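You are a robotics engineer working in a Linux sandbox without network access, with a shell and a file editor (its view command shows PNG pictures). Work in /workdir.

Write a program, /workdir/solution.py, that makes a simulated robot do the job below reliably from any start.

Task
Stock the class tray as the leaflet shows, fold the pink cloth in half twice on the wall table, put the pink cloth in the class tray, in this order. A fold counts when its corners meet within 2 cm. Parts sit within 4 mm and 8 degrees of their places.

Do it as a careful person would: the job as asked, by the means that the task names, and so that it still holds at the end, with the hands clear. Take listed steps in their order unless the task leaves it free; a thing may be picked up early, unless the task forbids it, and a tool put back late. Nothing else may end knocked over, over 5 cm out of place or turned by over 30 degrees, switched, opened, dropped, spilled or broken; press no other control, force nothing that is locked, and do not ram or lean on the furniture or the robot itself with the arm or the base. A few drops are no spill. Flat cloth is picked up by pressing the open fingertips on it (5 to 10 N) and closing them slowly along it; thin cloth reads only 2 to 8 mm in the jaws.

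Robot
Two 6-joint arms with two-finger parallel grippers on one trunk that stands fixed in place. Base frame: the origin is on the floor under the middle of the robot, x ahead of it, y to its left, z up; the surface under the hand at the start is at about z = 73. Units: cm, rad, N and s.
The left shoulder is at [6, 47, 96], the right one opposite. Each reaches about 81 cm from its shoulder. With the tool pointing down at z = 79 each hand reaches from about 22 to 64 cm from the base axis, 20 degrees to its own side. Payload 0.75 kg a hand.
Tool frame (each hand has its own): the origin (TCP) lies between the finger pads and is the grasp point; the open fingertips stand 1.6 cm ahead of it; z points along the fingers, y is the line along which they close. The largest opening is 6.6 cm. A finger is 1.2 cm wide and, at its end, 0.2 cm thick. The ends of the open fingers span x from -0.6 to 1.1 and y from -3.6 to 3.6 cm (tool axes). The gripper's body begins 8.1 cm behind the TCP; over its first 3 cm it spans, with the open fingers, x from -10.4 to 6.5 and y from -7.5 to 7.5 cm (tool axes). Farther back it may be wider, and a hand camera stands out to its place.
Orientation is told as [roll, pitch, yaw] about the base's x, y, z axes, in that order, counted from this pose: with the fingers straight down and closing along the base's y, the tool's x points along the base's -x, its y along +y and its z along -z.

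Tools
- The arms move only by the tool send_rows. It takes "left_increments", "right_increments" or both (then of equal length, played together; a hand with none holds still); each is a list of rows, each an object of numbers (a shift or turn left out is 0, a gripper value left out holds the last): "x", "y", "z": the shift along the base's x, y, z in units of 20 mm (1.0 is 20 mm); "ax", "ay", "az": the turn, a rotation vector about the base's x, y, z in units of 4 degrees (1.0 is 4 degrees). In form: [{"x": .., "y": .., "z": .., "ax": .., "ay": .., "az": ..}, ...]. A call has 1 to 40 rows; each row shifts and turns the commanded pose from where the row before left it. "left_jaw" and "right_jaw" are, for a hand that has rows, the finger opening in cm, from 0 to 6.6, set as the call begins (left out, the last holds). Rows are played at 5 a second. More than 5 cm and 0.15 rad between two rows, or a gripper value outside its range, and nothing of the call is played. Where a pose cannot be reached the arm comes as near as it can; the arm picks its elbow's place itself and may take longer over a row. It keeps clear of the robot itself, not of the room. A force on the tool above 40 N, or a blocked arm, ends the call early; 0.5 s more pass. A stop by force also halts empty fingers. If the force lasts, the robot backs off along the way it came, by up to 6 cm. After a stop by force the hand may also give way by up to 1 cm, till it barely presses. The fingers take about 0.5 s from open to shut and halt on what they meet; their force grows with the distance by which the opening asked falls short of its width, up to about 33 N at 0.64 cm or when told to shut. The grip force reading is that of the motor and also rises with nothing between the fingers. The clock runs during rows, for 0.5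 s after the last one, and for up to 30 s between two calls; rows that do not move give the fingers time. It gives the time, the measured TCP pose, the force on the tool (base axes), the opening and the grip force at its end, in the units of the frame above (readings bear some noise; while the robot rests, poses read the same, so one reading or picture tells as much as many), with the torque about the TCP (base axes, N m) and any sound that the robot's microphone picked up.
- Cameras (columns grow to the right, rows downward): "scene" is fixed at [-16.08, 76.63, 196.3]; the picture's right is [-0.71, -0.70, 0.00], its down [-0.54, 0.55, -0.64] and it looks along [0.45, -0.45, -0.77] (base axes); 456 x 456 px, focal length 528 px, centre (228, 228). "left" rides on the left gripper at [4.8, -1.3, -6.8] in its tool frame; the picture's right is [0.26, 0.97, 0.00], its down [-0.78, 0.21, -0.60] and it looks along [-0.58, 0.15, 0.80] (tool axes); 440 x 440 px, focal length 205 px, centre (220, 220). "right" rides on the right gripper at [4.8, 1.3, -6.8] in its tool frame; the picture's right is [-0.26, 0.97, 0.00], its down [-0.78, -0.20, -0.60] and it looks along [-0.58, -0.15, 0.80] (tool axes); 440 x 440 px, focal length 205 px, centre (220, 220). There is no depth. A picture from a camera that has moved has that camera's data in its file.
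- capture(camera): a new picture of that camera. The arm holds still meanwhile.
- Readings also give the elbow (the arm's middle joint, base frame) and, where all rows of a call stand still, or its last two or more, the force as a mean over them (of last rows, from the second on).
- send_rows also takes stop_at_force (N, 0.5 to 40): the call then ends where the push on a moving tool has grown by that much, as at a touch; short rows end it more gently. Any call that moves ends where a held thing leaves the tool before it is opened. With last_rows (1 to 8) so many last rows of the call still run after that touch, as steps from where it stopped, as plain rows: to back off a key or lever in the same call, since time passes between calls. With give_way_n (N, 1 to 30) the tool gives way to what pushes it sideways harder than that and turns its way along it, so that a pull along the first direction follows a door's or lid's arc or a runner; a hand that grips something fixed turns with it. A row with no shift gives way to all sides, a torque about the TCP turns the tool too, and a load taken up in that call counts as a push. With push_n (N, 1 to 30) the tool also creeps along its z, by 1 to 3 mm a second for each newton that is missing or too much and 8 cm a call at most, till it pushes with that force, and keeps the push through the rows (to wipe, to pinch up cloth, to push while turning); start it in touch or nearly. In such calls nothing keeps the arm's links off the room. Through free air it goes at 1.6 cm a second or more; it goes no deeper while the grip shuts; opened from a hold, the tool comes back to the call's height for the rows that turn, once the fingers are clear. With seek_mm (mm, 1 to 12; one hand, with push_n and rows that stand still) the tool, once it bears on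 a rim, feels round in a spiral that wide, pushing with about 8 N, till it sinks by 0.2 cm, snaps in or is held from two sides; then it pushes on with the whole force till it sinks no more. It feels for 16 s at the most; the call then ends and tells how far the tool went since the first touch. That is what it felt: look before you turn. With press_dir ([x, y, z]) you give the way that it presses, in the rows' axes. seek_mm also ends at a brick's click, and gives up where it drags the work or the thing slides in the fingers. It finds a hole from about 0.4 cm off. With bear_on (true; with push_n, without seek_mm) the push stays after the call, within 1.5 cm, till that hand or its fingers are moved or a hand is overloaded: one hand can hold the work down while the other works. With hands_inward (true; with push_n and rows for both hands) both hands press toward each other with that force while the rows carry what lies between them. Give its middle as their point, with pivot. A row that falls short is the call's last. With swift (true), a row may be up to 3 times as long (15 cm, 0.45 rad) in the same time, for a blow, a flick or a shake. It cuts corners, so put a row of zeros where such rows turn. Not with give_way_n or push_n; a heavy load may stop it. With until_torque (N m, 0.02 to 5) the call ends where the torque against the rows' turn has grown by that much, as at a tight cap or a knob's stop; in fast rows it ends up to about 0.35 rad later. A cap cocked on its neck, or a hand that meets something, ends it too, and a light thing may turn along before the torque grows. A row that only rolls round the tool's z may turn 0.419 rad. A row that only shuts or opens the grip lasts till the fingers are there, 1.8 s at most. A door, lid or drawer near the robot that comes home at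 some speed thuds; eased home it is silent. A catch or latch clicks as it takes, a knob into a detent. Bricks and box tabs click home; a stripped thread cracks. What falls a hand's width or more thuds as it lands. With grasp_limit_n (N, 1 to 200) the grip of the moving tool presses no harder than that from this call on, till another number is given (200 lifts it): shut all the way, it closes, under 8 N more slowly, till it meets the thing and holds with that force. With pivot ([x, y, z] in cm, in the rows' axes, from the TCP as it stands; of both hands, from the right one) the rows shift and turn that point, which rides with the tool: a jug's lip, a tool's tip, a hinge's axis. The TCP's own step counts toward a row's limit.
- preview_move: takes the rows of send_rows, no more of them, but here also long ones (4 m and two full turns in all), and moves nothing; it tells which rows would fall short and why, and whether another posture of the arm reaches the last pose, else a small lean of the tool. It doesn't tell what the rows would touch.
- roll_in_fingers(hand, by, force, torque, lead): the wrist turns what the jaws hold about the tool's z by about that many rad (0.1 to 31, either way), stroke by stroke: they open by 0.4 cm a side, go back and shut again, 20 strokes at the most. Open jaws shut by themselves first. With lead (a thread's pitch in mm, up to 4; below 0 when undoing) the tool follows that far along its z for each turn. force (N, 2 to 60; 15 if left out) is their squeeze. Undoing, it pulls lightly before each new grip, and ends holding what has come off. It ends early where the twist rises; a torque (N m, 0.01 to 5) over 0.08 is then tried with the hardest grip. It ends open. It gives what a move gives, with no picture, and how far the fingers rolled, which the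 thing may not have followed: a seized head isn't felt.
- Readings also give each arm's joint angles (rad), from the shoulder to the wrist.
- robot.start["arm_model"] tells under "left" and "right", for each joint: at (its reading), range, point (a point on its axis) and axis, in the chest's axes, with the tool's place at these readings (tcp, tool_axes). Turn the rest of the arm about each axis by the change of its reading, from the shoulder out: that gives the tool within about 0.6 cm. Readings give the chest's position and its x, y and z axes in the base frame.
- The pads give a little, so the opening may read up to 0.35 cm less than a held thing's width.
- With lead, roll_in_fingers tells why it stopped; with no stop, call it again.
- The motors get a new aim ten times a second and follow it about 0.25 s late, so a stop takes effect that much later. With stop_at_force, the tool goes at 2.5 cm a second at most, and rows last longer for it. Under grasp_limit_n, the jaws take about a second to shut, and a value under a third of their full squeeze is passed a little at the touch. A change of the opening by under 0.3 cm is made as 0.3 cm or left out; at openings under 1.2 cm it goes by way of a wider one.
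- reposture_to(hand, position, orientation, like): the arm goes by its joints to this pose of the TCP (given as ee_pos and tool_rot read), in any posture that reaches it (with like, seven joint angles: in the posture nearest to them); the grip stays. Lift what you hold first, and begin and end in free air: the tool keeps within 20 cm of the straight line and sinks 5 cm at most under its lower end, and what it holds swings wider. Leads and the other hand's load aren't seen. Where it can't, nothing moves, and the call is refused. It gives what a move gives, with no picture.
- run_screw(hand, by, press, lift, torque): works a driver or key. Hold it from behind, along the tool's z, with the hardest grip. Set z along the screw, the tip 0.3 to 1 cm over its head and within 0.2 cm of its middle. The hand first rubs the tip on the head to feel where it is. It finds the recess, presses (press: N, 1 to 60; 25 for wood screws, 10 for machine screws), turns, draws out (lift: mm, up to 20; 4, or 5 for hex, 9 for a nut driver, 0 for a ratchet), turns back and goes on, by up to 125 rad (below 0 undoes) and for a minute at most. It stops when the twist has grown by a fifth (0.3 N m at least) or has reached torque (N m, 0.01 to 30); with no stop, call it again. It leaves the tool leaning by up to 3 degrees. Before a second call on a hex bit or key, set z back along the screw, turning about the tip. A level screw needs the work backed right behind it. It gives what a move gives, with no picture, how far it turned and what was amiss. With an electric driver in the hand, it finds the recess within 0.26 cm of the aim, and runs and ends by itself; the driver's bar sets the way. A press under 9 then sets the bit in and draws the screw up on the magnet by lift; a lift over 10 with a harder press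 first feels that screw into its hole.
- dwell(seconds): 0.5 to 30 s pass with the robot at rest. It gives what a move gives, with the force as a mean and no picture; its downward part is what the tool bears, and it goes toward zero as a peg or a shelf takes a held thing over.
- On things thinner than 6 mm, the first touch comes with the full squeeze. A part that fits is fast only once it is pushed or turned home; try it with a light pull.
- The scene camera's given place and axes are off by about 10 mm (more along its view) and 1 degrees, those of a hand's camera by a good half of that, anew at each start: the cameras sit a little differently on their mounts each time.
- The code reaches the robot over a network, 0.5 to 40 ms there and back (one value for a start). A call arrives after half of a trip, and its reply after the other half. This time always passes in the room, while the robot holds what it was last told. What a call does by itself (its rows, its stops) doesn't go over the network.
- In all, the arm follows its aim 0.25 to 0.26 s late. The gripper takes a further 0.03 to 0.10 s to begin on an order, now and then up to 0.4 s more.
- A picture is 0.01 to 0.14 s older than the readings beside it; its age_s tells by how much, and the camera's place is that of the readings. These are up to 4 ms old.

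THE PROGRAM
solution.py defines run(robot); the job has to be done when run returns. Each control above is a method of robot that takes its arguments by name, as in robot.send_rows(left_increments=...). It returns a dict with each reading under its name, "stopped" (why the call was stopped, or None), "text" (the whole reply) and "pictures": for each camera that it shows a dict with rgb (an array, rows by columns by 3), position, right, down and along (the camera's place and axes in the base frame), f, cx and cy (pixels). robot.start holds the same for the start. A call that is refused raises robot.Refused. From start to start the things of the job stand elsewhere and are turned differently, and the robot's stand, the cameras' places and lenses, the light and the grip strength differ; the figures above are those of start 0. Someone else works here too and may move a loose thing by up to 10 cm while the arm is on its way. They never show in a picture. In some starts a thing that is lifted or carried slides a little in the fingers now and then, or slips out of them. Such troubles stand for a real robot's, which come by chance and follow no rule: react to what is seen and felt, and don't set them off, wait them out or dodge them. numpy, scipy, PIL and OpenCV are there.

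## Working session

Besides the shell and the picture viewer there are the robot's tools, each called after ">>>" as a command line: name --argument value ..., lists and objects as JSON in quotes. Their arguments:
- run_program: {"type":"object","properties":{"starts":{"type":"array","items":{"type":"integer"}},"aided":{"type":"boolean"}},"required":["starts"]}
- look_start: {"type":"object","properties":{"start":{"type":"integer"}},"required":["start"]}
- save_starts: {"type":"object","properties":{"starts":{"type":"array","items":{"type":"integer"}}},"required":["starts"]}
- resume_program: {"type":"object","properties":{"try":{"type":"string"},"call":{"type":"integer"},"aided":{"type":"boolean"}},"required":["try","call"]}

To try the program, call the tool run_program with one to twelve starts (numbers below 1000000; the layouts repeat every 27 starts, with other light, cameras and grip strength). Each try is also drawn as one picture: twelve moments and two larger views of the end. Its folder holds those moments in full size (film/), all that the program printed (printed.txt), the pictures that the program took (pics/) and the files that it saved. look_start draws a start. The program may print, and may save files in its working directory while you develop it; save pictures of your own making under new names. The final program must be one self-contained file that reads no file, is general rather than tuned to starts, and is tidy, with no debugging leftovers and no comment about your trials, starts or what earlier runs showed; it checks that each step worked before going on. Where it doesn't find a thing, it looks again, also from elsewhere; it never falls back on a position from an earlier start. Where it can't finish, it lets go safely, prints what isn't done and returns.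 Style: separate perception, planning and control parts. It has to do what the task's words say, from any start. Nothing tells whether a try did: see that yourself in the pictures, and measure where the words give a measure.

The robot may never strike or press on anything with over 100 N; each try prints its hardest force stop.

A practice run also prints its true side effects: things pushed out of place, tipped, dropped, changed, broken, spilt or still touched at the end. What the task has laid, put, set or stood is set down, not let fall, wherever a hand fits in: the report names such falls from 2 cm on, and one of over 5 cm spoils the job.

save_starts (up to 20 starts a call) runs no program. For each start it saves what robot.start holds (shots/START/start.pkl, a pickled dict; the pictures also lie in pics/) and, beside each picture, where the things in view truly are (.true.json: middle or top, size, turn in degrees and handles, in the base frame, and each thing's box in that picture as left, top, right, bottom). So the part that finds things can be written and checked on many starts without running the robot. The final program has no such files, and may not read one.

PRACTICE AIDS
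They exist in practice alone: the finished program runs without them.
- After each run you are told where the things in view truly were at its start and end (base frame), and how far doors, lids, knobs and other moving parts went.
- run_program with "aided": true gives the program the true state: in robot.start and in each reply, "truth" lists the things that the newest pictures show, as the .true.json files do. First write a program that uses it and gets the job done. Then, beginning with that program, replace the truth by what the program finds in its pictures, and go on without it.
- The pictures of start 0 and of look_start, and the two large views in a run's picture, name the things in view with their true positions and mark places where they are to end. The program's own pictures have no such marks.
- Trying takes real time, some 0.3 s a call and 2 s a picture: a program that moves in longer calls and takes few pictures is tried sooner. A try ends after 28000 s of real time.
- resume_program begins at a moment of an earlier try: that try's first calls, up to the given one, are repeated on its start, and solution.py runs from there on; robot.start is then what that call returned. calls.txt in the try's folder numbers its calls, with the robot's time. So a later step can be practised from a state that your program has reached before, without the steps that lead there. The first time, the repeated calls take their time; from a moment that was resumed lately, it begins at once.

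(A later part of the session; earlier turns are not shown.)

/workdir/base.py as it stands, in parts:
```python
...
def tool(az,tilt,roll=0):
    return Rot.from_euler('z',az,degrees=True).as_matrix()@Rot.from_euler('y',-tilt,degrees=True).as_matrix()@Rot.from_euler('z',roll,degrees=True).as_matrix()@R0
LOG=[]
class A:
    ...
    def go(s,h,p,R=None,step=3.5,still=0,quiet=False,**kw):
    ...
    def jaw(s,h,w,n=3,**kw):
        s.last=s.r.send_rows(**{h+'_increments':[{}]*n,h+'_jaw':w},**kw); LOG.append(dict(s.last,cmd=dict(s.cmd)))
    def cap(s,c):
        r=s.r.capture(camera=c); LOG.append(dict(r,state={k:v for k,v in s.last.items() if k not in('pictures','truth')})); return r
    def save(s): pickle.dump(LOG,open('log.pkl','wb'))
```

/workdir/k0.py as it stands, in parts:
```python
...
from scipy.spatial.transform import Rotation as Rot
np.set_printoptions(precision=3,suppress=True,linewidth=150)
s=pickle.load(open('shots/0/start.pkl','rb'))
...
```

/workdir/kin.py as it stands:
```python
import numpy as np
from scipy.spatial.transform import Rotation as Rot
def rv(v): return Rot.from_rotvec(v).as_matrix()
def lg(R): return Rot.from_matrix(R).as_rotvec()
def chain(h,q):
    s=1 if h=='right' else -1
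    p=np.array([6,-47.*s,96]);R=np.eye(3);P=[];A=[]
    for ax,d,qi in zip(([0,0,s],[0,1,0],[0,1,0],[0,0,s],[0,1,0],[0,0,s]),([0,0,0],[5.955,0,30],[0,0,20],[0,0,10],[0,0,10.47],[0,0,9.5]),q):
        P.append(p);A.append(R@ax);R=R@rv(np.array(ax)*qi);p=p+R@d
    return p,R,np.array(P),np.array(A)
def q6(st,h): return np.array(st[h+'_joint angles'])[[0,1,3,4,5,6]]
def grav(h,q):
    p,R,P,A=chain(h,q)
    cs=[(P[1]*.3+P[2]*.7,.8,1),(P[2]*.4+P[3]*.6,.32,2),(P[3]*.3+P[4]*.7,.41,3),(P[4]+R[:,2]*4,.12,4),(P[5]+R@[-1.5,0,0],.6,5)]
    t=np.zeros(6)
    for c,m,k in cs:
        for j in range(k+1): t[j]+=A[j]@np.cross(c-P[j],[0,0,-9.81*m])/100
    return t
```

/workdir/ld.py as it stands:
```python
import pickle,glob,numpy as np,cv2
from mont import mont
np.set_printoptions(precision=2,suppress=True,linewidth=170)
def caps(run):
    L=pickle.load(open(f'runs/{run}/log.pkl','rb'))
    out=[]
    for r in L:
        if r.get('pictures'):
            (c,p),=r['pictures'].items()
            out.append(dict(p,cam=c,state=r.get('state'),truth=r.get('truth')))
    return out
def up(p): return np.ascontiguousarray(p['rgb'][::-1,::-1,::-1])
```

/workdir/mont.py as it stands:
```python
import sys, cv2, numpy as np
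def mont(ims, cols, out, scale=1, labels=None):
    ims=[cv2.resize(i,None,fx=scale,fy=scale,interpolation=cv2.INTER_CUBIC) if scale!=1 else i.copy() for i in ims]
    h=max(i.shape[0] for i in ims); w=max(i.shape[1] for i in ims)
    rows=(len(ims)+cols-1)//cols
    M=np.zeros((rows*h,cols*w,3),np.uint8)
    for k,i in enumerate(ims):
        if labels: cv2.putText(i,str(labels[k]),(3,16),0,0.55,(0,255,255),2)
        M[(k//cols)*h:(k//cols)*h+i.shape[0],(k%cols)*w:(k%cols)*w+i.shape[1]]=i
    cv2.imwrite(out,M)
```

```bash
cd /workdir; export OMP_NUM_THREADS=1; cat > em4.py <<'E'
from ld import *
from kin import *
from scipy.optimize import least_squares
g,D=pickle.load(open('v/ba2.pkl','rb'))
MR=np.array([[-0.2545,0.967,-0.001],[-0.7765,-0.2045,-0.596],[-0.5768,-0.1505,0.803]]).T; MR=Rot.from_matrix(MR).as_matrix(); MP=np.array([4.757,1.263,-6.765])
for d in D:
    p=d['p']; Rc=np.c_[p['right'],p['down'],p['along']]; Rt=Rot.from_matrix(Rc@MR.T).as_matrix(); pt=p['position']-Rt@MP
    q=q6(p['state'],'right')
    s=least_squares(lambda q:np.r_[chain('right',q)[0]-pt,20*lg(chain('right',q)[1]@Rt.T)],q); d['qq']=s.x; d['tau']=grav('right',s.x); d['sg']=np.tanh((s.x-d['prev'])/.02)
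    cp,cR=d['cmd']; s2=least_squares(lambda q:np.r_[chain('right',q)[0]-cp,20*lg(chain('right',q)[1]@cR.T)],q); d['lag']=s2.x-s.x
    d['ch']=chain('right',d['qq'])
def basis(d,mode):
    p,R,P,A=d['ch']; c=p+R@MP; J=np.r_[A.T,np.cross(A,c-P).T]; B=[J*.05]
    B.append(np.r_[R*.012,np.zeros((3,3))]); B.append(np.r_[np.zeros((3,3)),R*.6])
    B.append(np.r_[[[0],[0],[.006]],np.cross([0,0,.006],c-d['ct'])[:,None]]); B.append(np.r_[np.zeros((3,2)),np.eye(3)[:,:2]*.04])
    if 'sag' in mode: B.append(J*d['tau']*.02)
    if 'bl' in mode: B.append(J*d['sg']*.01)
    if 'lag' in mode: B.append(J*d['lag']*1)
    if 'slope' in mode: B.append(J*(d['qq']-[.3,.5,1.4,0,1,0])*.03)
    if 'base' in mode: B.append(np.r_[np.eye(3)*.03,np.cross(np.eye(3)*.03,c-P[0]).T]); B.append(np.r_[np.zeros((3,3)),np.eye(3)])
    if 'tcpb' in mode: B.append(np.r_[np.eye(3)*.05,np.cross(np.eye(3)*.05,c-p).T])
    if 'tool' in mode: B.append(np.r_[R*.1,np.zeros((3,3))])
    return np.hstack(B)
for run in sorted({d['run'] for d in D})[:3]:
  for mode in('off','sag','bl','lag','slope','base','tcpb','tool','slope+bl','slope+lag','slope+sag+bl','base+bl','base+slope+bl+sag+tool'):
    V=[d for d in D if d['run']==run and d['q'][0]>.8 and d['q'][1]>250]
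    Y=[];X=[];Ws=[]
    for d in V:
        T=np.kron(np.eye(2),d['Rt']); y=T@np.r_[lg(d['R']@d['Rn'].T),d['c']-d['cn']]
        W=np.linalg.inv(np.linalg.cholesky(T@(d['cov']+np.diag([.001**2]*3+[.02**2]*3))@T.T)); Y.append(y);X.append(basis(d,mode));Ws.append(W)
    A=np.vstack([w@x for w,x in zip(Ws,X)]); b=np.concatenate([w@y for w,y in zip(Ws,Y)])
    H=A.T@A+np.eye(A.shape[1]); x=np.linalg.solve(H,A.T@b); E=np.array([y-xx@x for y,xx in zip(Y,X)])
    cost=.5*(((A@x-b)**2).sum()+x@x)
    print(run[-1],mode.ljust(24),np.degrees(E[:,:3].std(0)),E[:,3:].std(0),round(cost),'ev',round(cost+.5*np.linalg.slogdet(H)[1]),x[15:] if run[-1]=='1' and len(x)<30 else '')
E
python3 em4.py
```

```text
0 off                      [0.14 0.08 0.08] [0.04 0.05 0.03] 54 ev 104 
0 sag                      [0.14 0.08 0.07] [0.03 0.06 0.03] 46 ev 107 
0 bl                       [0.14 0.06 0.07] [0.03 0.05 0.03] 44 ev 117 
0 lag                      [0.13 0.06 0.07] [0.03 0.05 0.04] 46 ev 119 
0 slope                    [0.14 0.07 0.07] [0.03 0.06 0.03] 42 ev 111 
0 base                     [0.09 0.08 0.08] [0.04 0.04 0.02] 39 ev 101 
0 tcpb                     [0.1  0.07 0.08] [0.04 0.05 0.03] 47 ev 106 
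0 tool                     [0.14 0.08 0.08] [0.04 0.05 0.03] 54 ev 109 
0 slope+bl                 [0.14 0.07 0.07] [0.03 0.06 0.03] 37 ev 129 
0 slope+lag                [0.13 0.07 0.07] [0.03 0.06 0.03] 38 ev 130 
0 slope+sag+bl             [0.13 0.08 0.07] [0.03 0.06 0.03] 34 ev 134 
0 base+bl                  [0.08 0.07 0.08] [0.03 0.03 0.02] 27 ev 113 
0 base+slope+bl+sag+tool   [0.07 0.07 0.07] [0.03 0.03 0.02] 23 ev 138 
1 off                      [0.2  0.3  0.31] [0.19 0.17 0.1 ] 930 ev 979 []
1 sag                      [0.19 0.27 0.3 ] [0.14 0.17 0.1 ] 742 ev 802 [ 0.   -0.14  0.83 -0.46  0.3   0.28]
1 bl                       [0.19 0.26 0.28] [0.12 0.12 0.11] 620 ev 691 [-0.18 -0.38 -0.49 -0.25 -0.17 -0.48]
1 lag                      [0.25 0.17 0.23] [0.15 0.16 0.11] 687 ev 759 [-0.33 -0.11 -0.28 -0.71 -0.45 -0.54]
1 slope                    [0.13 0.25 0.27] [0.12 0.11 0.09] 526 ev 594 [-0.56 -1.09 -0.9  -0.82 -0.66 -0.39]
1 base                     [0.26 0.31 0.33] [0.17 0.18 0.1 ] 850 ev 911 [ 0.27 -0.9   0.1  -0.29 -0.13 -0.84]
1 tcpb                     [0.2  0.3  0.32] [0.19 0.16 0.1 ] 921 ev 980 [-0.02 -0.15  0.13]
1 tool                     [0.2  0.3  0.31] [0.19 0.17 0.1 ] 929 ev 983 [-0.   -0.08 -0.57]
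1 slope+bl                 [0.16 0.23 0.24] [0.1  0.1  0.09] 420 ev 510 [-0.16 -0.21 -0.2  -0.18 -0.08 -0.34 -0.11 -0.88 -0.88 -0.65 -0.79 -0.27]
1 slope+lag                [0.14 0.17 0.19] [0.11 0.1  0.07] 331 ev 421 [-0.16 -0.12 -0.31 -0.64 -0.6  -0.54 -0.46 -1.11 -1.04 -0.35 -0.7  -0.25]
1 slope+sag+bl             [0.15 0.22 0.24] [0.1  0.1  0.09] 406 ev 502 
1 base+bl                  [0.19 0.26 0.28] [0.12 0.12 0.11] 604 ev 687 [-0.18 -0.31 -0.4  -0.25 -0.17 -0.54  0.16 -0.13  0.11 -0.21 -0.28 -0.4 ]
1 base+slope+bl+sag+tool   [0.16 0.21 0.25] [0.1  0.1  0.09] 380 ev 492 
3 off                      [0.13 0.08 0.1 ] [0.03 0.07 0.04] 104 ev 154 
3 sag                      [0.13 0.08 0.09] [0.04 0.08 0.03] 85 ev 147 
3 bl                       [0.14 0.07 0.09] [0.03 0.06 0.04] 76 ev 150 
3 lag                      [0.13 0.08 0.09] [0.03 0.07 0.04] 82 ev 155 
3 slope                    [0.14 0.08 0.1 ] [0.04 0.07 0.04] 62 ev 132 
3 base                     [0.12 0.08 0.1 ] [0.03 0.05 0.03] 54 ev 117 
3 tcpb                     [0.1  0.08 0.09] [0.03 0.07 0.04] 99 ev 159 
3 tool                     [0.13 0.08 0.1 ] [0.03 0.07 0.04] 104 ev 159 
3 slope+bl                 [0.14 0.08 0.09] [0.04 0.07 0.04] 55 ev 147 
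3 slope+lag                [0.14 0.09 0.09] [0.04 0.07 0.04] 56 ev 148 
3 slope+sag+bl             [0.14 0.08 0.09] [0.04 0.06 0.04] 48 ev 148 
3 base+bl                  [0.11 0.07 0.08] [0.03 0.05 0.03] 39 ev 126 
3 base+slope+bl+sag+tool   [0.1  0.07 0.07] [0.03 0.04 0.03] 30 ev 146 
```

```bash
cd /workdir; python3 -c "
from ld import *
ims=[]
for run in ('004_start0','004_start1','004_start3','004_start6'):
    C=caps(run)
    for k in (0,2,5,7): ims.append((255*(up(C[k])/255.)**0.6).astype(np.uint8))
mont(ims,4,'v/b.png',1)
C=caps('004_start3')
mont([(255*(up(C[k])[140:320,90:350]/255.)**0.5).astype(np.uint8) for k in (0,5,1,6)],2,'v/c.png',3.4)
"
```

```text
(no output)
```

View /workdir/v/b.png

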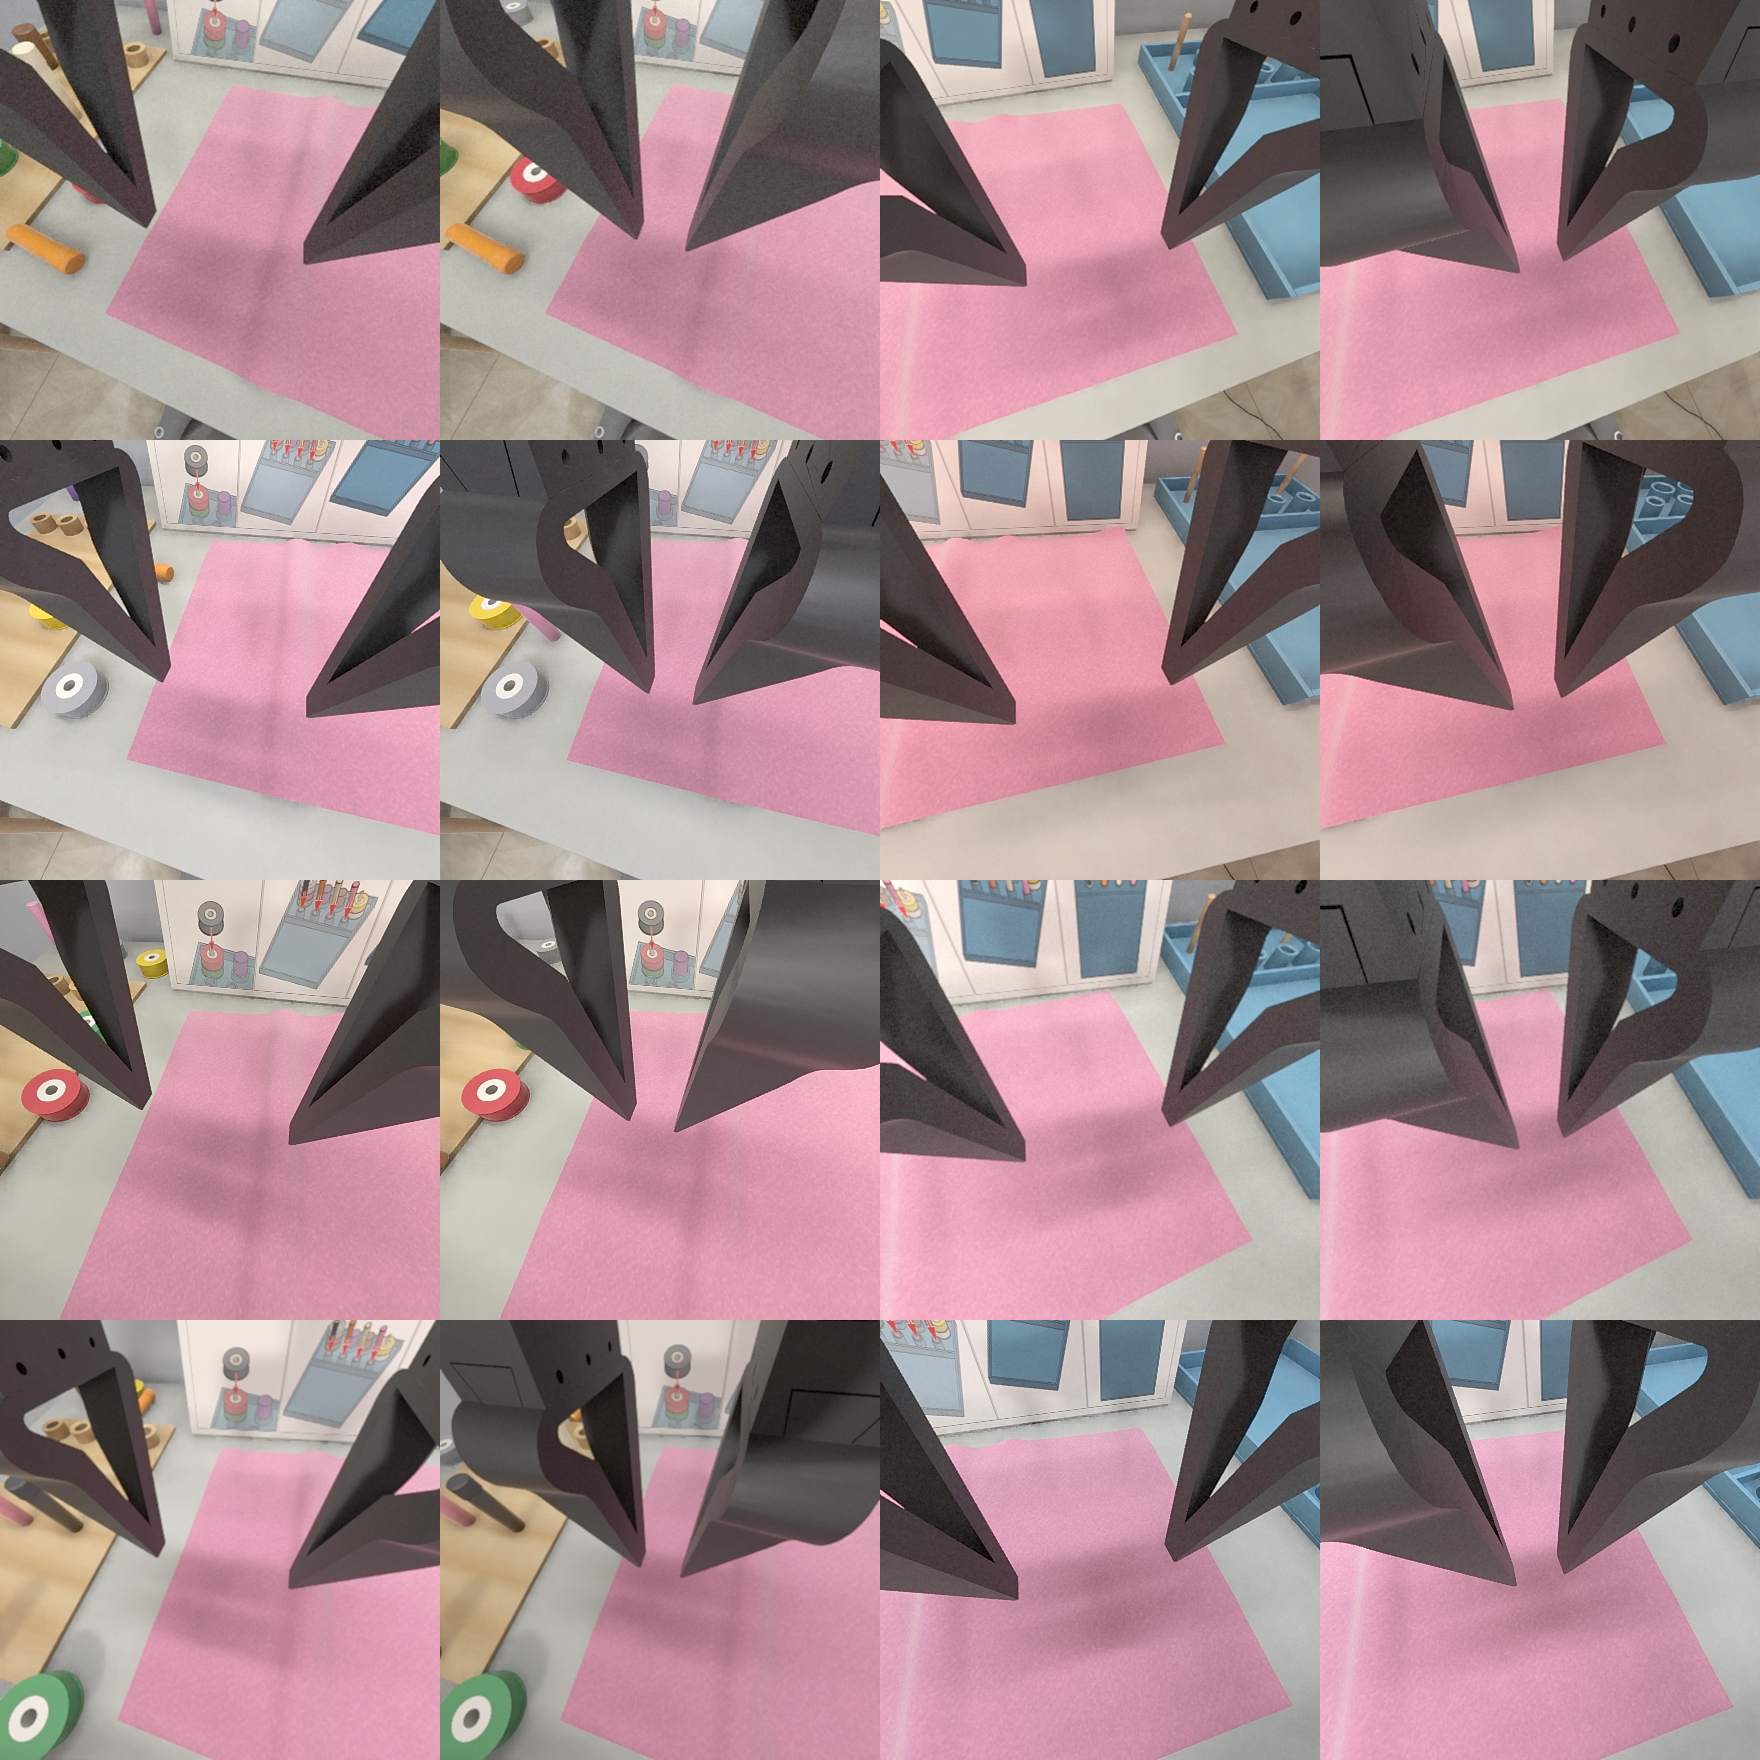

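View /workdir/v/c.png

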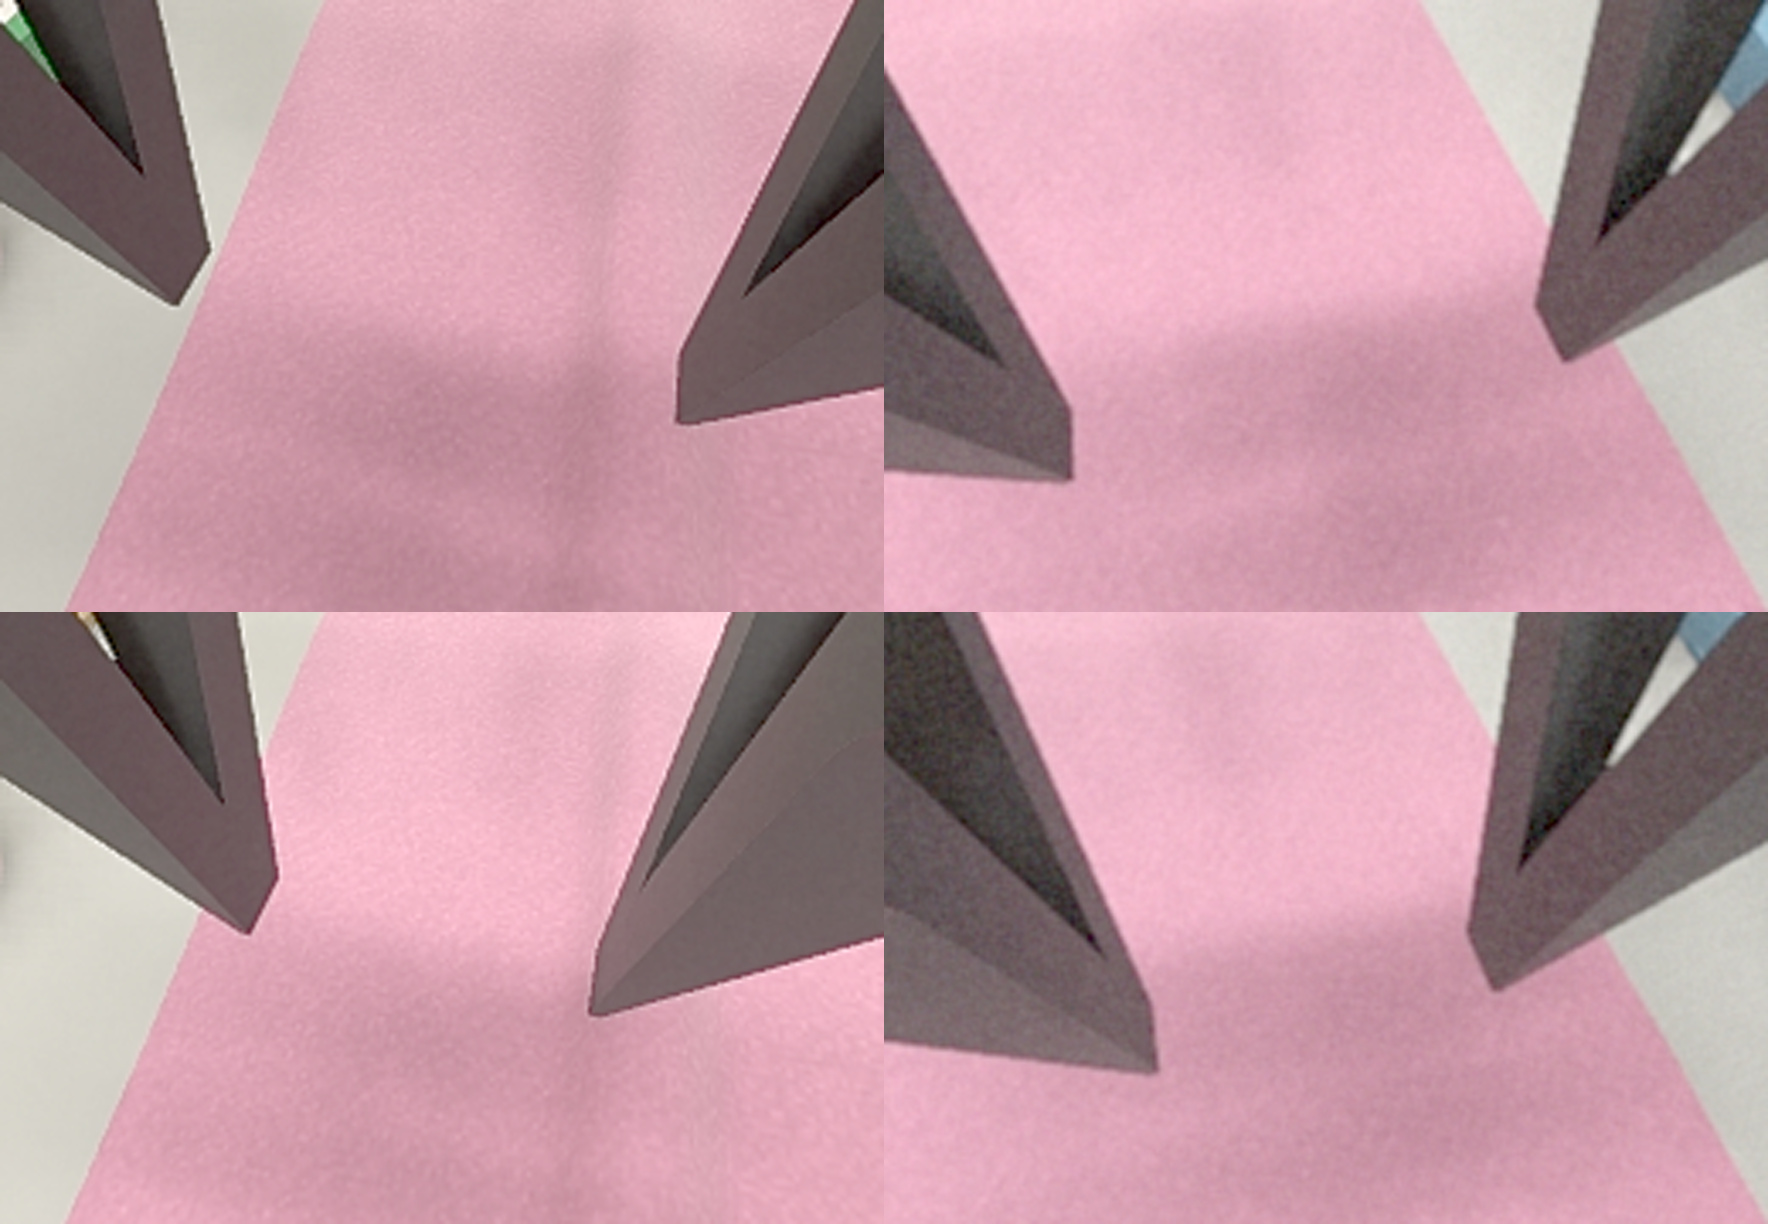

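```bash
cd /workdir; export OMP_NUM_THREADS=1; cat > fing.py <<'E'
from ld import *
from kin import *
from scipy.ndimage import map_coordinates
from scipy.optimize import least_squares
MR0=Rot.from_matrix(np.array([[-0.2545,0.967,-0.001],[-0.7765,-0.2045,-0.596],[-0.5768,-0.1505,0.803]]).T).as_matrix()
MR={'right':MR0,'left':np.diag([1,-1,1])@MR0@np.diag([-1,1,1])}
MP={'right':np.array([4.757,1.263,-6.765]),'left':np.array([4.705,-1.335,-6.735])}
def pts(F,w):
    P=[];T=[];S=[]
    for s in(1,-1):
        f=F
        A=np.array([f[0],s*(w/2+f[1]),f[2]]);B=np.array([f[3],s*(w/2+f[4]),f[5]])
        d1=np.array([f[6],0,-1]);d2=np.array([f[7],s*f[8],-1])
        for t in np.linspace(.3,4.5,12): P.append(A+t*d1);T.append(d1);S.append([-1,0,0])
        for t in np.linspace(.3,2.0,8): P.append(B+t*d2);T.append(d2);S.append([1,0,0])
        B2=np.array([f[3],s*(w/2+f[1]),f[5]])
        for t in np.linspace(.25,.75,4): P.append(A+(B2-A)*t);T.append(B2-A);S.append([0,0,1])
    return np.array(P),np.array(T),np.array(S,float)
def pr(P,h,x):
    q=(P-MP[h]-x[:3])@(rv(x[3:])@MR[h]); return q[:,:2]/q[:,2:]*205.2+219.5
def meas(F,d,x,rng):
    P,T,S=pts(F,d['w']);h=d['h'];uv=pr(P,h,x);t=pr(P+.01*T,h,x)-uv;t/=np.linalg.norm(t,axis=1)[:,None];n=np.c_[-t[:,1],t[:,0]]
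    n*=np.sign(((pr(P+.01*S,h,x)-uv)*n).sum(1))[:,None]
    s=np.arange(-rng-1,rng+1.01,.5);X=uv[:,None]+n[:,None]*s[None,:,None]
    prof=map_coordinates(d['lum'],[X[...,1],X[...,0]],order=1,mode='nearest');gr=prof[:,2:]-prof[:,:-2];s=s[1:-1]
    j=np.argmax(gr[:,1:-1],1)+1; r=np.arange(len(j)); a,b,cc=gr[r,j-1],gr[r,j],gr[r,j+1]
    off=s[j]+.5*np.clip(.5*(a-cc)/np.minimum(a-2*b+cc,-1e-6),-1,1)
    return uv+n*off[:,None],n,np.clip((b-5)/15,0,1)*(uv>2).all(1)*(uv<437).all(1)
def fit(F,ds,x,ranges):
    for rng in ranges:
        M=[meas(F,d,x,rng) for d in ds];Ps=[pts(F,d['w'])[0] for d in ds]
        res=lambda x:np.r_[np.concatenate([((pr(P,d['h'],x)-m)*n).sum(1)*w for P,d,(m,n,w) in zip(Ps,ds,M)]),x[:3]*.5,x[3:]*30]
        s=least_squares(res,x,loss='cauchy',f_scale=max(.3,rng/3));x=s.x
    return x,M,np.median(abs(s.fun))
G=[]
lum=lambda p:cv2.GaussianBlur(p['rgb'].astype(np.float32).mean(2),(0,0),.7)
for run in ('004_start0','004_start1','004_start3','004_start6'):
    C=caps(run)
    for k in (0,5): G.append([dict(h=p['cam'],w=p['state'][p['cam']+'_width'],lum=lum(p)) for p in (C[k],C[k+1])])
for i in range(31):
    s=pickle.load(open(f'shots/{i}/start.pkl','rb'))
    for h in('left','right'): G.append([dict(h=h,w=s[h+'_width'],lum=lum(s['pictures'][h]))])
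F=np.array([-.5,0,1.6,.5,.1,1.6,-.1,.35,.3])
if __name__=='__main__':
  X=[np.zeros(6) for g in G]
  for it in range(5):
    H=np.zeros((9,9));B=np.zeros(9);Q=[]
    for k,g in enumerate(G):
        X[k],M,q=fit(F,g,X[k],(30,20,12,7,4) if it<2 else (4,2));Q.append(q)
        if it<1 and k>=8 or it>1 and q>.3: continue
        def res(F,x): return np.r_[np.concatenate([((pr(pts(F,d['w'])[0],d['h'],x)-m)*n).sum(1)*w for d,(m,n,w) in zip(g,M)]),x[:3]*.5,x[3:]*30]
        x=X[k];r=res(F,x);w=1/np.sqrt(1+(r/(2 if it<2 else .5))**2)
        Jp=np.array([(res(F,x+e*1e-4)-r)/1e-4 for e in np.eye(6)]).T*w[:,None];Jg=np.array([(res(F+e*1e-4,x)-r)/1e-4 for e in np.eye(9)]).T*w[:,None]
        Pm=np.eye(len(r))-Jp@np.linalg.pinv(Jp);Jg=Pm@Jg;H+=Jg.T@Jg;B+=Jg.T@(Pm@(r*w))
    F=F-np.linalg.solve(H+.1*np.eye(9),B);print(F,np.median(Q),np.mean(np.array(Q)<.3))
  X=np.array(X);ok=np.array(Q)<.3;hs=np.array([g[0]['h'] for g in G])
  for h in MP: m=ok&(hs==h);print(h,X[m,:3].mean(0),X[m,:3].std(0),X[m,:3].min(0),X[m,:3].max(0),np.degrees(X[m,3:].mean(0)),np.degrees(X[m,3:].std(0)))
  print(np.c_[X[:8,:3],np.degrees(X[:8,3:]),Q[:8]],[[d['w'] for d in g] for g in G[:8]])
E
time python3 fing.py
```

```text
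[-0.45  0.12  1.83  0.61  0.13  1.83 -0.16  0.25  0.31] 0.1789246558592083 0.9
[-0.44  0.15  2.06  0.63  0.17  2.05 -0.17  0.26  0.26] 0.14211349884756416 0.9857142857142858
[-0.43  0.15  2.03  0.63  0.19  2.02 -0.17  0.26  0.25] 0.10467520610032366 1.0
[-0.42  0.15  2.02  0.64  0.21  2.01 -0.17  0.26  0.25] 0.09740944590313293 1.0
[-0.42  0.14  2.02  0.64  0.21  2.   -0.17  0.26  0.25] 0.09419369993228588 1.0
right [-0.02 -0.33 -0.01] [0.39 0.26 0.51] [-0.91 -0.75 -1.13] [0.79 0.37 0.9 ] [-1.48  0.07 -0.64] [0.61 0.66 0.47]
left [ 0.02  0.38 -0.05] [0.36 0.26 0.59] [-0.67 -0.12 -1.66] [0.57 0.88 0.97] [ 1.54 -0.07  0.43] [0.68 0.82 0.35]
[[ 0.03  0.48  0.87  1.18  1.1   0.61  0.25]
 [-0.36 -0.39 -0.34 -1.18  0.37 -0.15  0.19]
 [ 0.12  0.76 -0.16  0.23  0.44 -0.14  0.17]
 [-0.42 -0.55  0.49 -0.94 -0.27 -0.1   0.22]
 [ 0.22  0.13  0.35  1.79  0.63  0.62  0.25]
 [-0.29 -0.37 -0.17 -1.    0.57 -0.64  0.15]
 [ 0.43  0.37 -0.85  1.29  1.64  0.57  0.18]
 [-0.36 -0.48  0.61 -1.2  -0.12 -0.52  0.24]] [[6.6, 4.5], [6.6, 4.5], [6.59, 4.49], [6.59, 4.49], [6.6, 4.5], [6.6, 4.5], [6.59, 4.49], [6.59, 4.49]]
real	0m3.833s
user	0m3.634s
sys	0m0.136s
```

```bash
cd /workdir; export OMP_NUM_THREADS=1; sed -i 's/d1=np.array(\[f\[6\],0,-1\])/d1=np.array([f[6],s*f[9],-1])/; s/-.1,.35,.3\])/-.1,.35,.3,0])/; s/np.eye(9)/np.eye(10)/g; s/np.zeros((9,9));B=np.zeros(9)/np.zeros((10,10));B=np.zeros(10)/; s/x\[3:\]\*30/x[3:]*60/g; s/range(5)/range(7)/' fing.py; sed -i 's/^np.set_printoptions(precision=2/np.set_printoptions(precision=3/' ld.py; python3 fing.py; sed -i 's/^np.set_printoptions(precision=3/np.set_printoptions(precision=2/' ld.py
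python3 -c "
from ld import *
C=caps('004_start0')[32:]; C3=caps('004_start3')[32:]
mont([up(p) for p in C[:8]+C3[:4]],4,'v/b.png',1,list(range(12)))
"
```

```text
[-0.213 -0.008  1.472  0.756  0.198  1.473 -0.323  0.215  0.402  0.082] 0.19142014878776195 0.8857142857142857
[-0.199  0.01   1.625  0.765  0.24   1.621 -0.351  0.213  0.406  0.094] 0.09110578720124972 1.0
[-0.194  0.01   1.618  0.772  0.237  1.609 -0.352  0.211  0.41   0.094] 0.08404396021509244 1.0
[-0.193  0.01   1.615  0.774  0.237  1.606 -0.352  0.21   0.413  0.094] 0.08084808773026 1.0
[-0.192  0.01   1.615  0.775  0.236  1.605 -0.352  0.209  0.413  0.094] 0.07971977562535006 1.0
[-0.192  0.01   1.615  0.775  0.236  1.604 -0.352  0.209  0.413  0.094] 0.08026139780081437 1.0
[-0.192  0.01   1.615  0.775  0.236  1.605 -0.352  0.21   0.413  0.094] 0.08095582971346188 1.0
right [-0.023 -0.049 -0.003] [0.445 0.368 0.441] [-1.06  -0.789 -1.022] [0.927 0.88  0.792] [ 0.156  0.083 -0.082] [0.359 0.264 0.626]
left [ 0.028  0.097 -0.039] [0.433 0.342 0.55 ] [-0.789 -0.478 -1.501] [0.666 0.778 0.929] [-0.106 -0.071 -0.166] [0.327 0.276 0.278]
[[ 0.14   0.291  0.915 -0.043  0.303  0.155  0.093]
 [-0.35  -0.122 -0.337  0.352  0.338  0.393  0.068]
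 [ 0.211  0.612 -0.134 -0.664 -0.11  -0.449  0.063]
 [-0.423 -0.374  0.453  0.205 -0.093  0.285  0.081]
 [ 0.305 -0.201  0.466 -0.239 -0.178 -0.164  0.067]
 [-0.26  -0.131 -0.154  0.448  0.412 -0.156  0.078]
 [ 0.582  0.039 -0.712 -0.449  0.522 -0.156  0.111]
 [-0.359 -0.265  0.594  0.128 -0.023 -0.022  0.089]] [[6.6, 4.5], [6.6, 4.5], [6.59, 4.49], [6.59, 4.49], [6.6, 4.5], [6.6, 4.5], [6.59, 4.49], [6.59, 4.49]]
```

View /workdir/v/b.png

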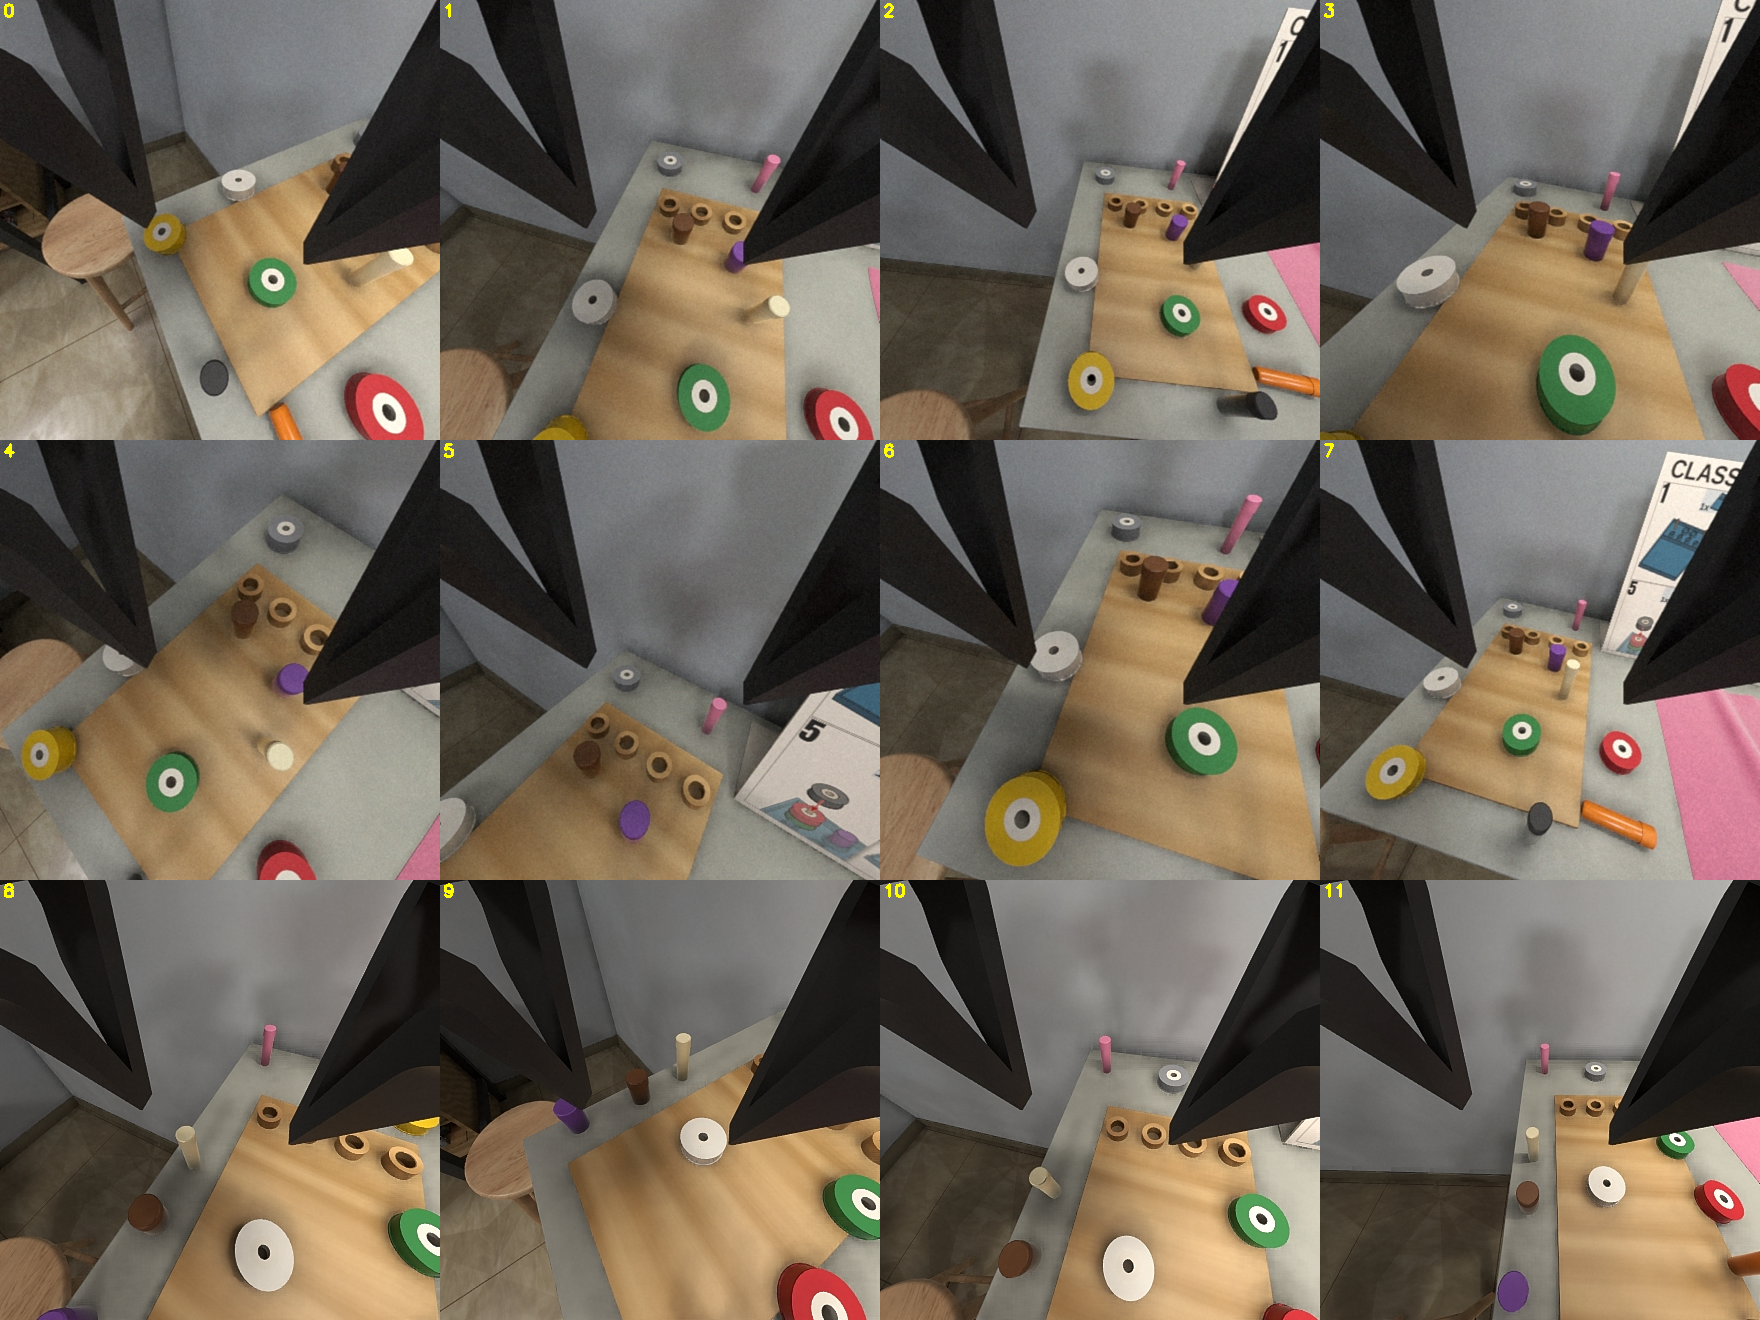

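```bash
cd /workdir; export OMP_NUM_THREADS=1; cat > lag.py <<'E'
from ld import *
from kin import *
from scipy.optimize import least_squares
import sys
R0=np.diag([-1.,1,-1])
def ik(h,p,R,q): return least_squares(lambda q:np.r_[chain(h,q)[0]-p,20*lg(chain(h,q)[1]@R.T)],q).x
rows={}
for run in ('004_start0','004_start1','004_start3','004_start6'):
    L=[r for r in pickle.load(open(f'runs/{run}/log.pkl','rb')) if 'cmd' in r]
    for h in('left','right'):
        out=[]
        for a,b in zip(L,L[1:]):
            pa,Ra=a['cmd'][h];pb,Rb=b['cmd'][h]
            if np.linalg.norm(pa-pb)<1: continue
            q=q6(b,h); qc=ik(h,pb,Rb,q); q2=ik(h,pb+(pa-pb)*.25,rv(lg(Ra@Rb.T)*.25)@Rb,qc)
            p,R,P,A=chain(h,q); J=np.r_[np.cross(A,p-P).T/100,A.T]
            tau=J.T@np.r_[b[h+'_contact_force'],b[h+'_torque']]
            out.append((np.degrees(qc-q),np.degrees(qc-q2),tau,grav(h,q)))
        lag,dv,tau,gr=[np.array(x) for x in zip(*out)]; rows[run,h]=(lag,dv,tau,gr)
        print(run,h,len(lag))
        for j in range(6):
            m=abs(dv[:,j])>1; 
            X=np.c_[np.ones(m.sum()),np.sign(dv[m,j]),gr[m,j],gr[m,j]*np.sign(dv[m,j])][:,:4 if j in(1,2) else 2]; c=np.linalg.lstsq(X,lag[m,j],rcond=None)[0]
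            X2=np.c_[np.ones(len(lag)),tau[:,j],gr[:,j]][:,:3 if j in (1,2,4) else 2]; c2=np.linalg.lstsq(X2,lag[:,j],rcond=None)[0]
            print('  ',j,m.sum(),c,round((lag[m,j]-X@c).std(),2),'| by torque',c2,round((lag[:,j]-X2@c2).std(),2))
E
python3 lag.py | head -42
```

```text
004_start0 left 20
   0 17 [0.3 0.3] 0.3 | by torque [ 0.23 -0.53] 0.36
   1 19 [ 1.03  0.72 -0.16  0.07] 0.4 | by torque [-1.3  -0.34  0.27] 1.11
   2 17 [-1.75  1.09  0.42 -0.06] 0.55 | by torque [ 0.82 -0.2  -0.37] 0.6
   3 13 [-0.76  0.46] 0.73 | by torque [-0.71 -0.98] 0.75
   4 18 [-0.22  0.23] 0.63 | by torque [-0.08  0.14 -1.83] 0.52
   5 19 [0.69 0.36] 0.86 | by torque [0.64 4.95] 0.89
004_start0 right 27
   0 17 [0.22 0.23] 0.24 | by torque [0.2  0.03] 0.3
   1 22 [ 0.4   0.72 -0.05  0.04] 0.46 | by torque [-2.22  0.26  0.28] 0.98
   2 23 [ 5.67 -6.91 -1.78  2.16] 0.72 | by torque [ 9.2  -0.1  -2.87] 0.89
   3 13 [-0.86  0.21] 0.58 | by torque [-0.79  0.24] 0.52
   4 23 [0.08 0.49] 0.81 | by torque [ 0.74  0.15 -4.68] 0.83
   5 24 [0.69 0.1 ] 0.56 | by torque [0.63 3.43] 0.54
004_start1 left 20
   0 17 [0.04 0.13] 0.17 | by torque [ 0.05 -0.23] 0.21
   1 19 [ 1.26  0.38 -0.19  0.1 ] 0.23 | by torque [-1.33 -0.39  0.29] 0.73
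   2 18 [-0.82 -1.35  0.19  0.62] 0.34 | by torque [-0.54 -0.19  0.07] 0.41
   3 14 [-0.32  0.2 ] 0.4 | by torque [-0.36 -0.18] 0.42
   4 16 [-0.33  0.13] 0.45 | by torque [-0.24  0.07  0.08] 0.45
   5 20 [0.2  0.18] 0.27 | by torque [ 0.21 -0.77] 0.32
004_start1 right 27
   0 16 [0.21 0.1 ] 0.15 | by torque [ 0.24 -0.06] 0.19
   1 24 [ 1.02  0.59 -0.17  0.09] 0.35 | by torque [-2.94  0.18  0.34] 1.1
   2 26 [-3.06 -2.61  0.82  1.  ] 0.62 | by torque [-2.08 -0.2   0.53] 0.63
   3 19 [-1.06  0.25] 0.59 | by torque [-1.11  0.68] 0.64
   4 23 [-0.31  0.52] 0.68 | by torque [-0.01  0.12 -2.2 ] 0.79
   5 24 [0.85 0.38] 0.54 | by torque [ 0.73 -1.95] 0.66
004_start3 left 20
   0 18 [0.1  0.24] 0.24 | by torque [ 0.06 -0.41] 0.31
   1 19 [ 1.72  0.81 -0.27  0.06] 0.36 | by torque [-1.   -0.37  0.24] 1.04
   2 18 [-1.61 -1.64  0.47  0.73] 0.34 | by torque [-1.92 -0.21  0.53] 0.4
   3 13 [-0.21  0.29] 0.61 | by torque [-0.2 -1.3] 0.52
   4 17 [-0.37  0.5 ] 0.56 | by torque [-0.22  0.17 -1.51] 0.56
   5 18 [0.22 0.08] 0.45 | by torque [0.19 3.11] 0.42
004_start3 right 27
   0 17 [0.23 0.18] 0.27 | by torque [ 0.22 -0.33] 0.29
   1 20 [-0.03  0.04 -0.01  0.17] 0.23 | by torque [-2.82  0.04  0.4 ] 1.05
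   2 23 [ 5.11 -2.31 -1.68  0.87] 0.66 | by torque [ 6.39 -0.15 -2.08] 0.67
   3 14 [-0.82  0.14] 0.61 | by torque [-0.71 -0.  ] 0.57
   4 24 [0.03 0.5 ] 0.78 | by torque [ 0.92  0.16 -6.04] 0.7
   5 25 [0.64 0.  ] 0.61 | by torque [ 0.58 -1.77] 0.6
```

```bash
cd /workdir; (cat base.py; sed -n '3,20p' kin.py | sed '/^def grav/,$d') > solution.py; cat >> solution.py <<'E'
from scipy.optimize import least_squares
def ik(h,p,R,q): return least_squares(lambda q:np.r_[chain(h,q)[0]-p,20*lg(chain(h,q)[1]@R.T)],q).x
def run(robot):
    a=A(robot); h='right'
    T=robot.start['truth']
    tx,ty=[t for t in T if t['name']=='class tray' and 'centre' in t][0]['centre'][:2]
    for p,R in(([tx+4,ty,85],tool(20,15)),([tx-10,ty,88],tool(0,0))):
        a.go(h,[tx-10,ty,95],tool(0,0),quiet=True)
        a.go(h,p,R,quiet=True)
        q=ik(h,np.array(p),R,q6(a.last,h))
        k=0
        for s in [1]*8+[-1]*16+[1]*12+[0]*3:
            q=q+np.radians(.4)*s*np.array([1,-1,1,1,1,1])
            a.go(h,*chain(h,q)[:2],quiet=True); LOG[-1]['qc']=q
            if k%2==0 and p[2]==85: a.cap(h)
            k+=1
        a.last=robot.dwell(seconds=5); LOG.append(dict(a.last,qc=q,cmd=dict(a.cmd)))
    a.go(h,[tx-6,ty,80],tool(0,0),right_jaw=0)
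    a.go(h,[tx-6,ty,72],tool(0,0),step=1,stop_at_force=5)
    print(a.last['text'])
    a.cap(h)
    for i in range(2):
        a.jaw(h,0,1); print(a.last[h+'_ee_pos'],a.last[h+'_contact_force'])
    p=a.cmd[h][0]
    a.go(h,p+[0,0,5]); a.go(h,p+[0,0,10])
    a.save()
E
```

```text
(no output)
```

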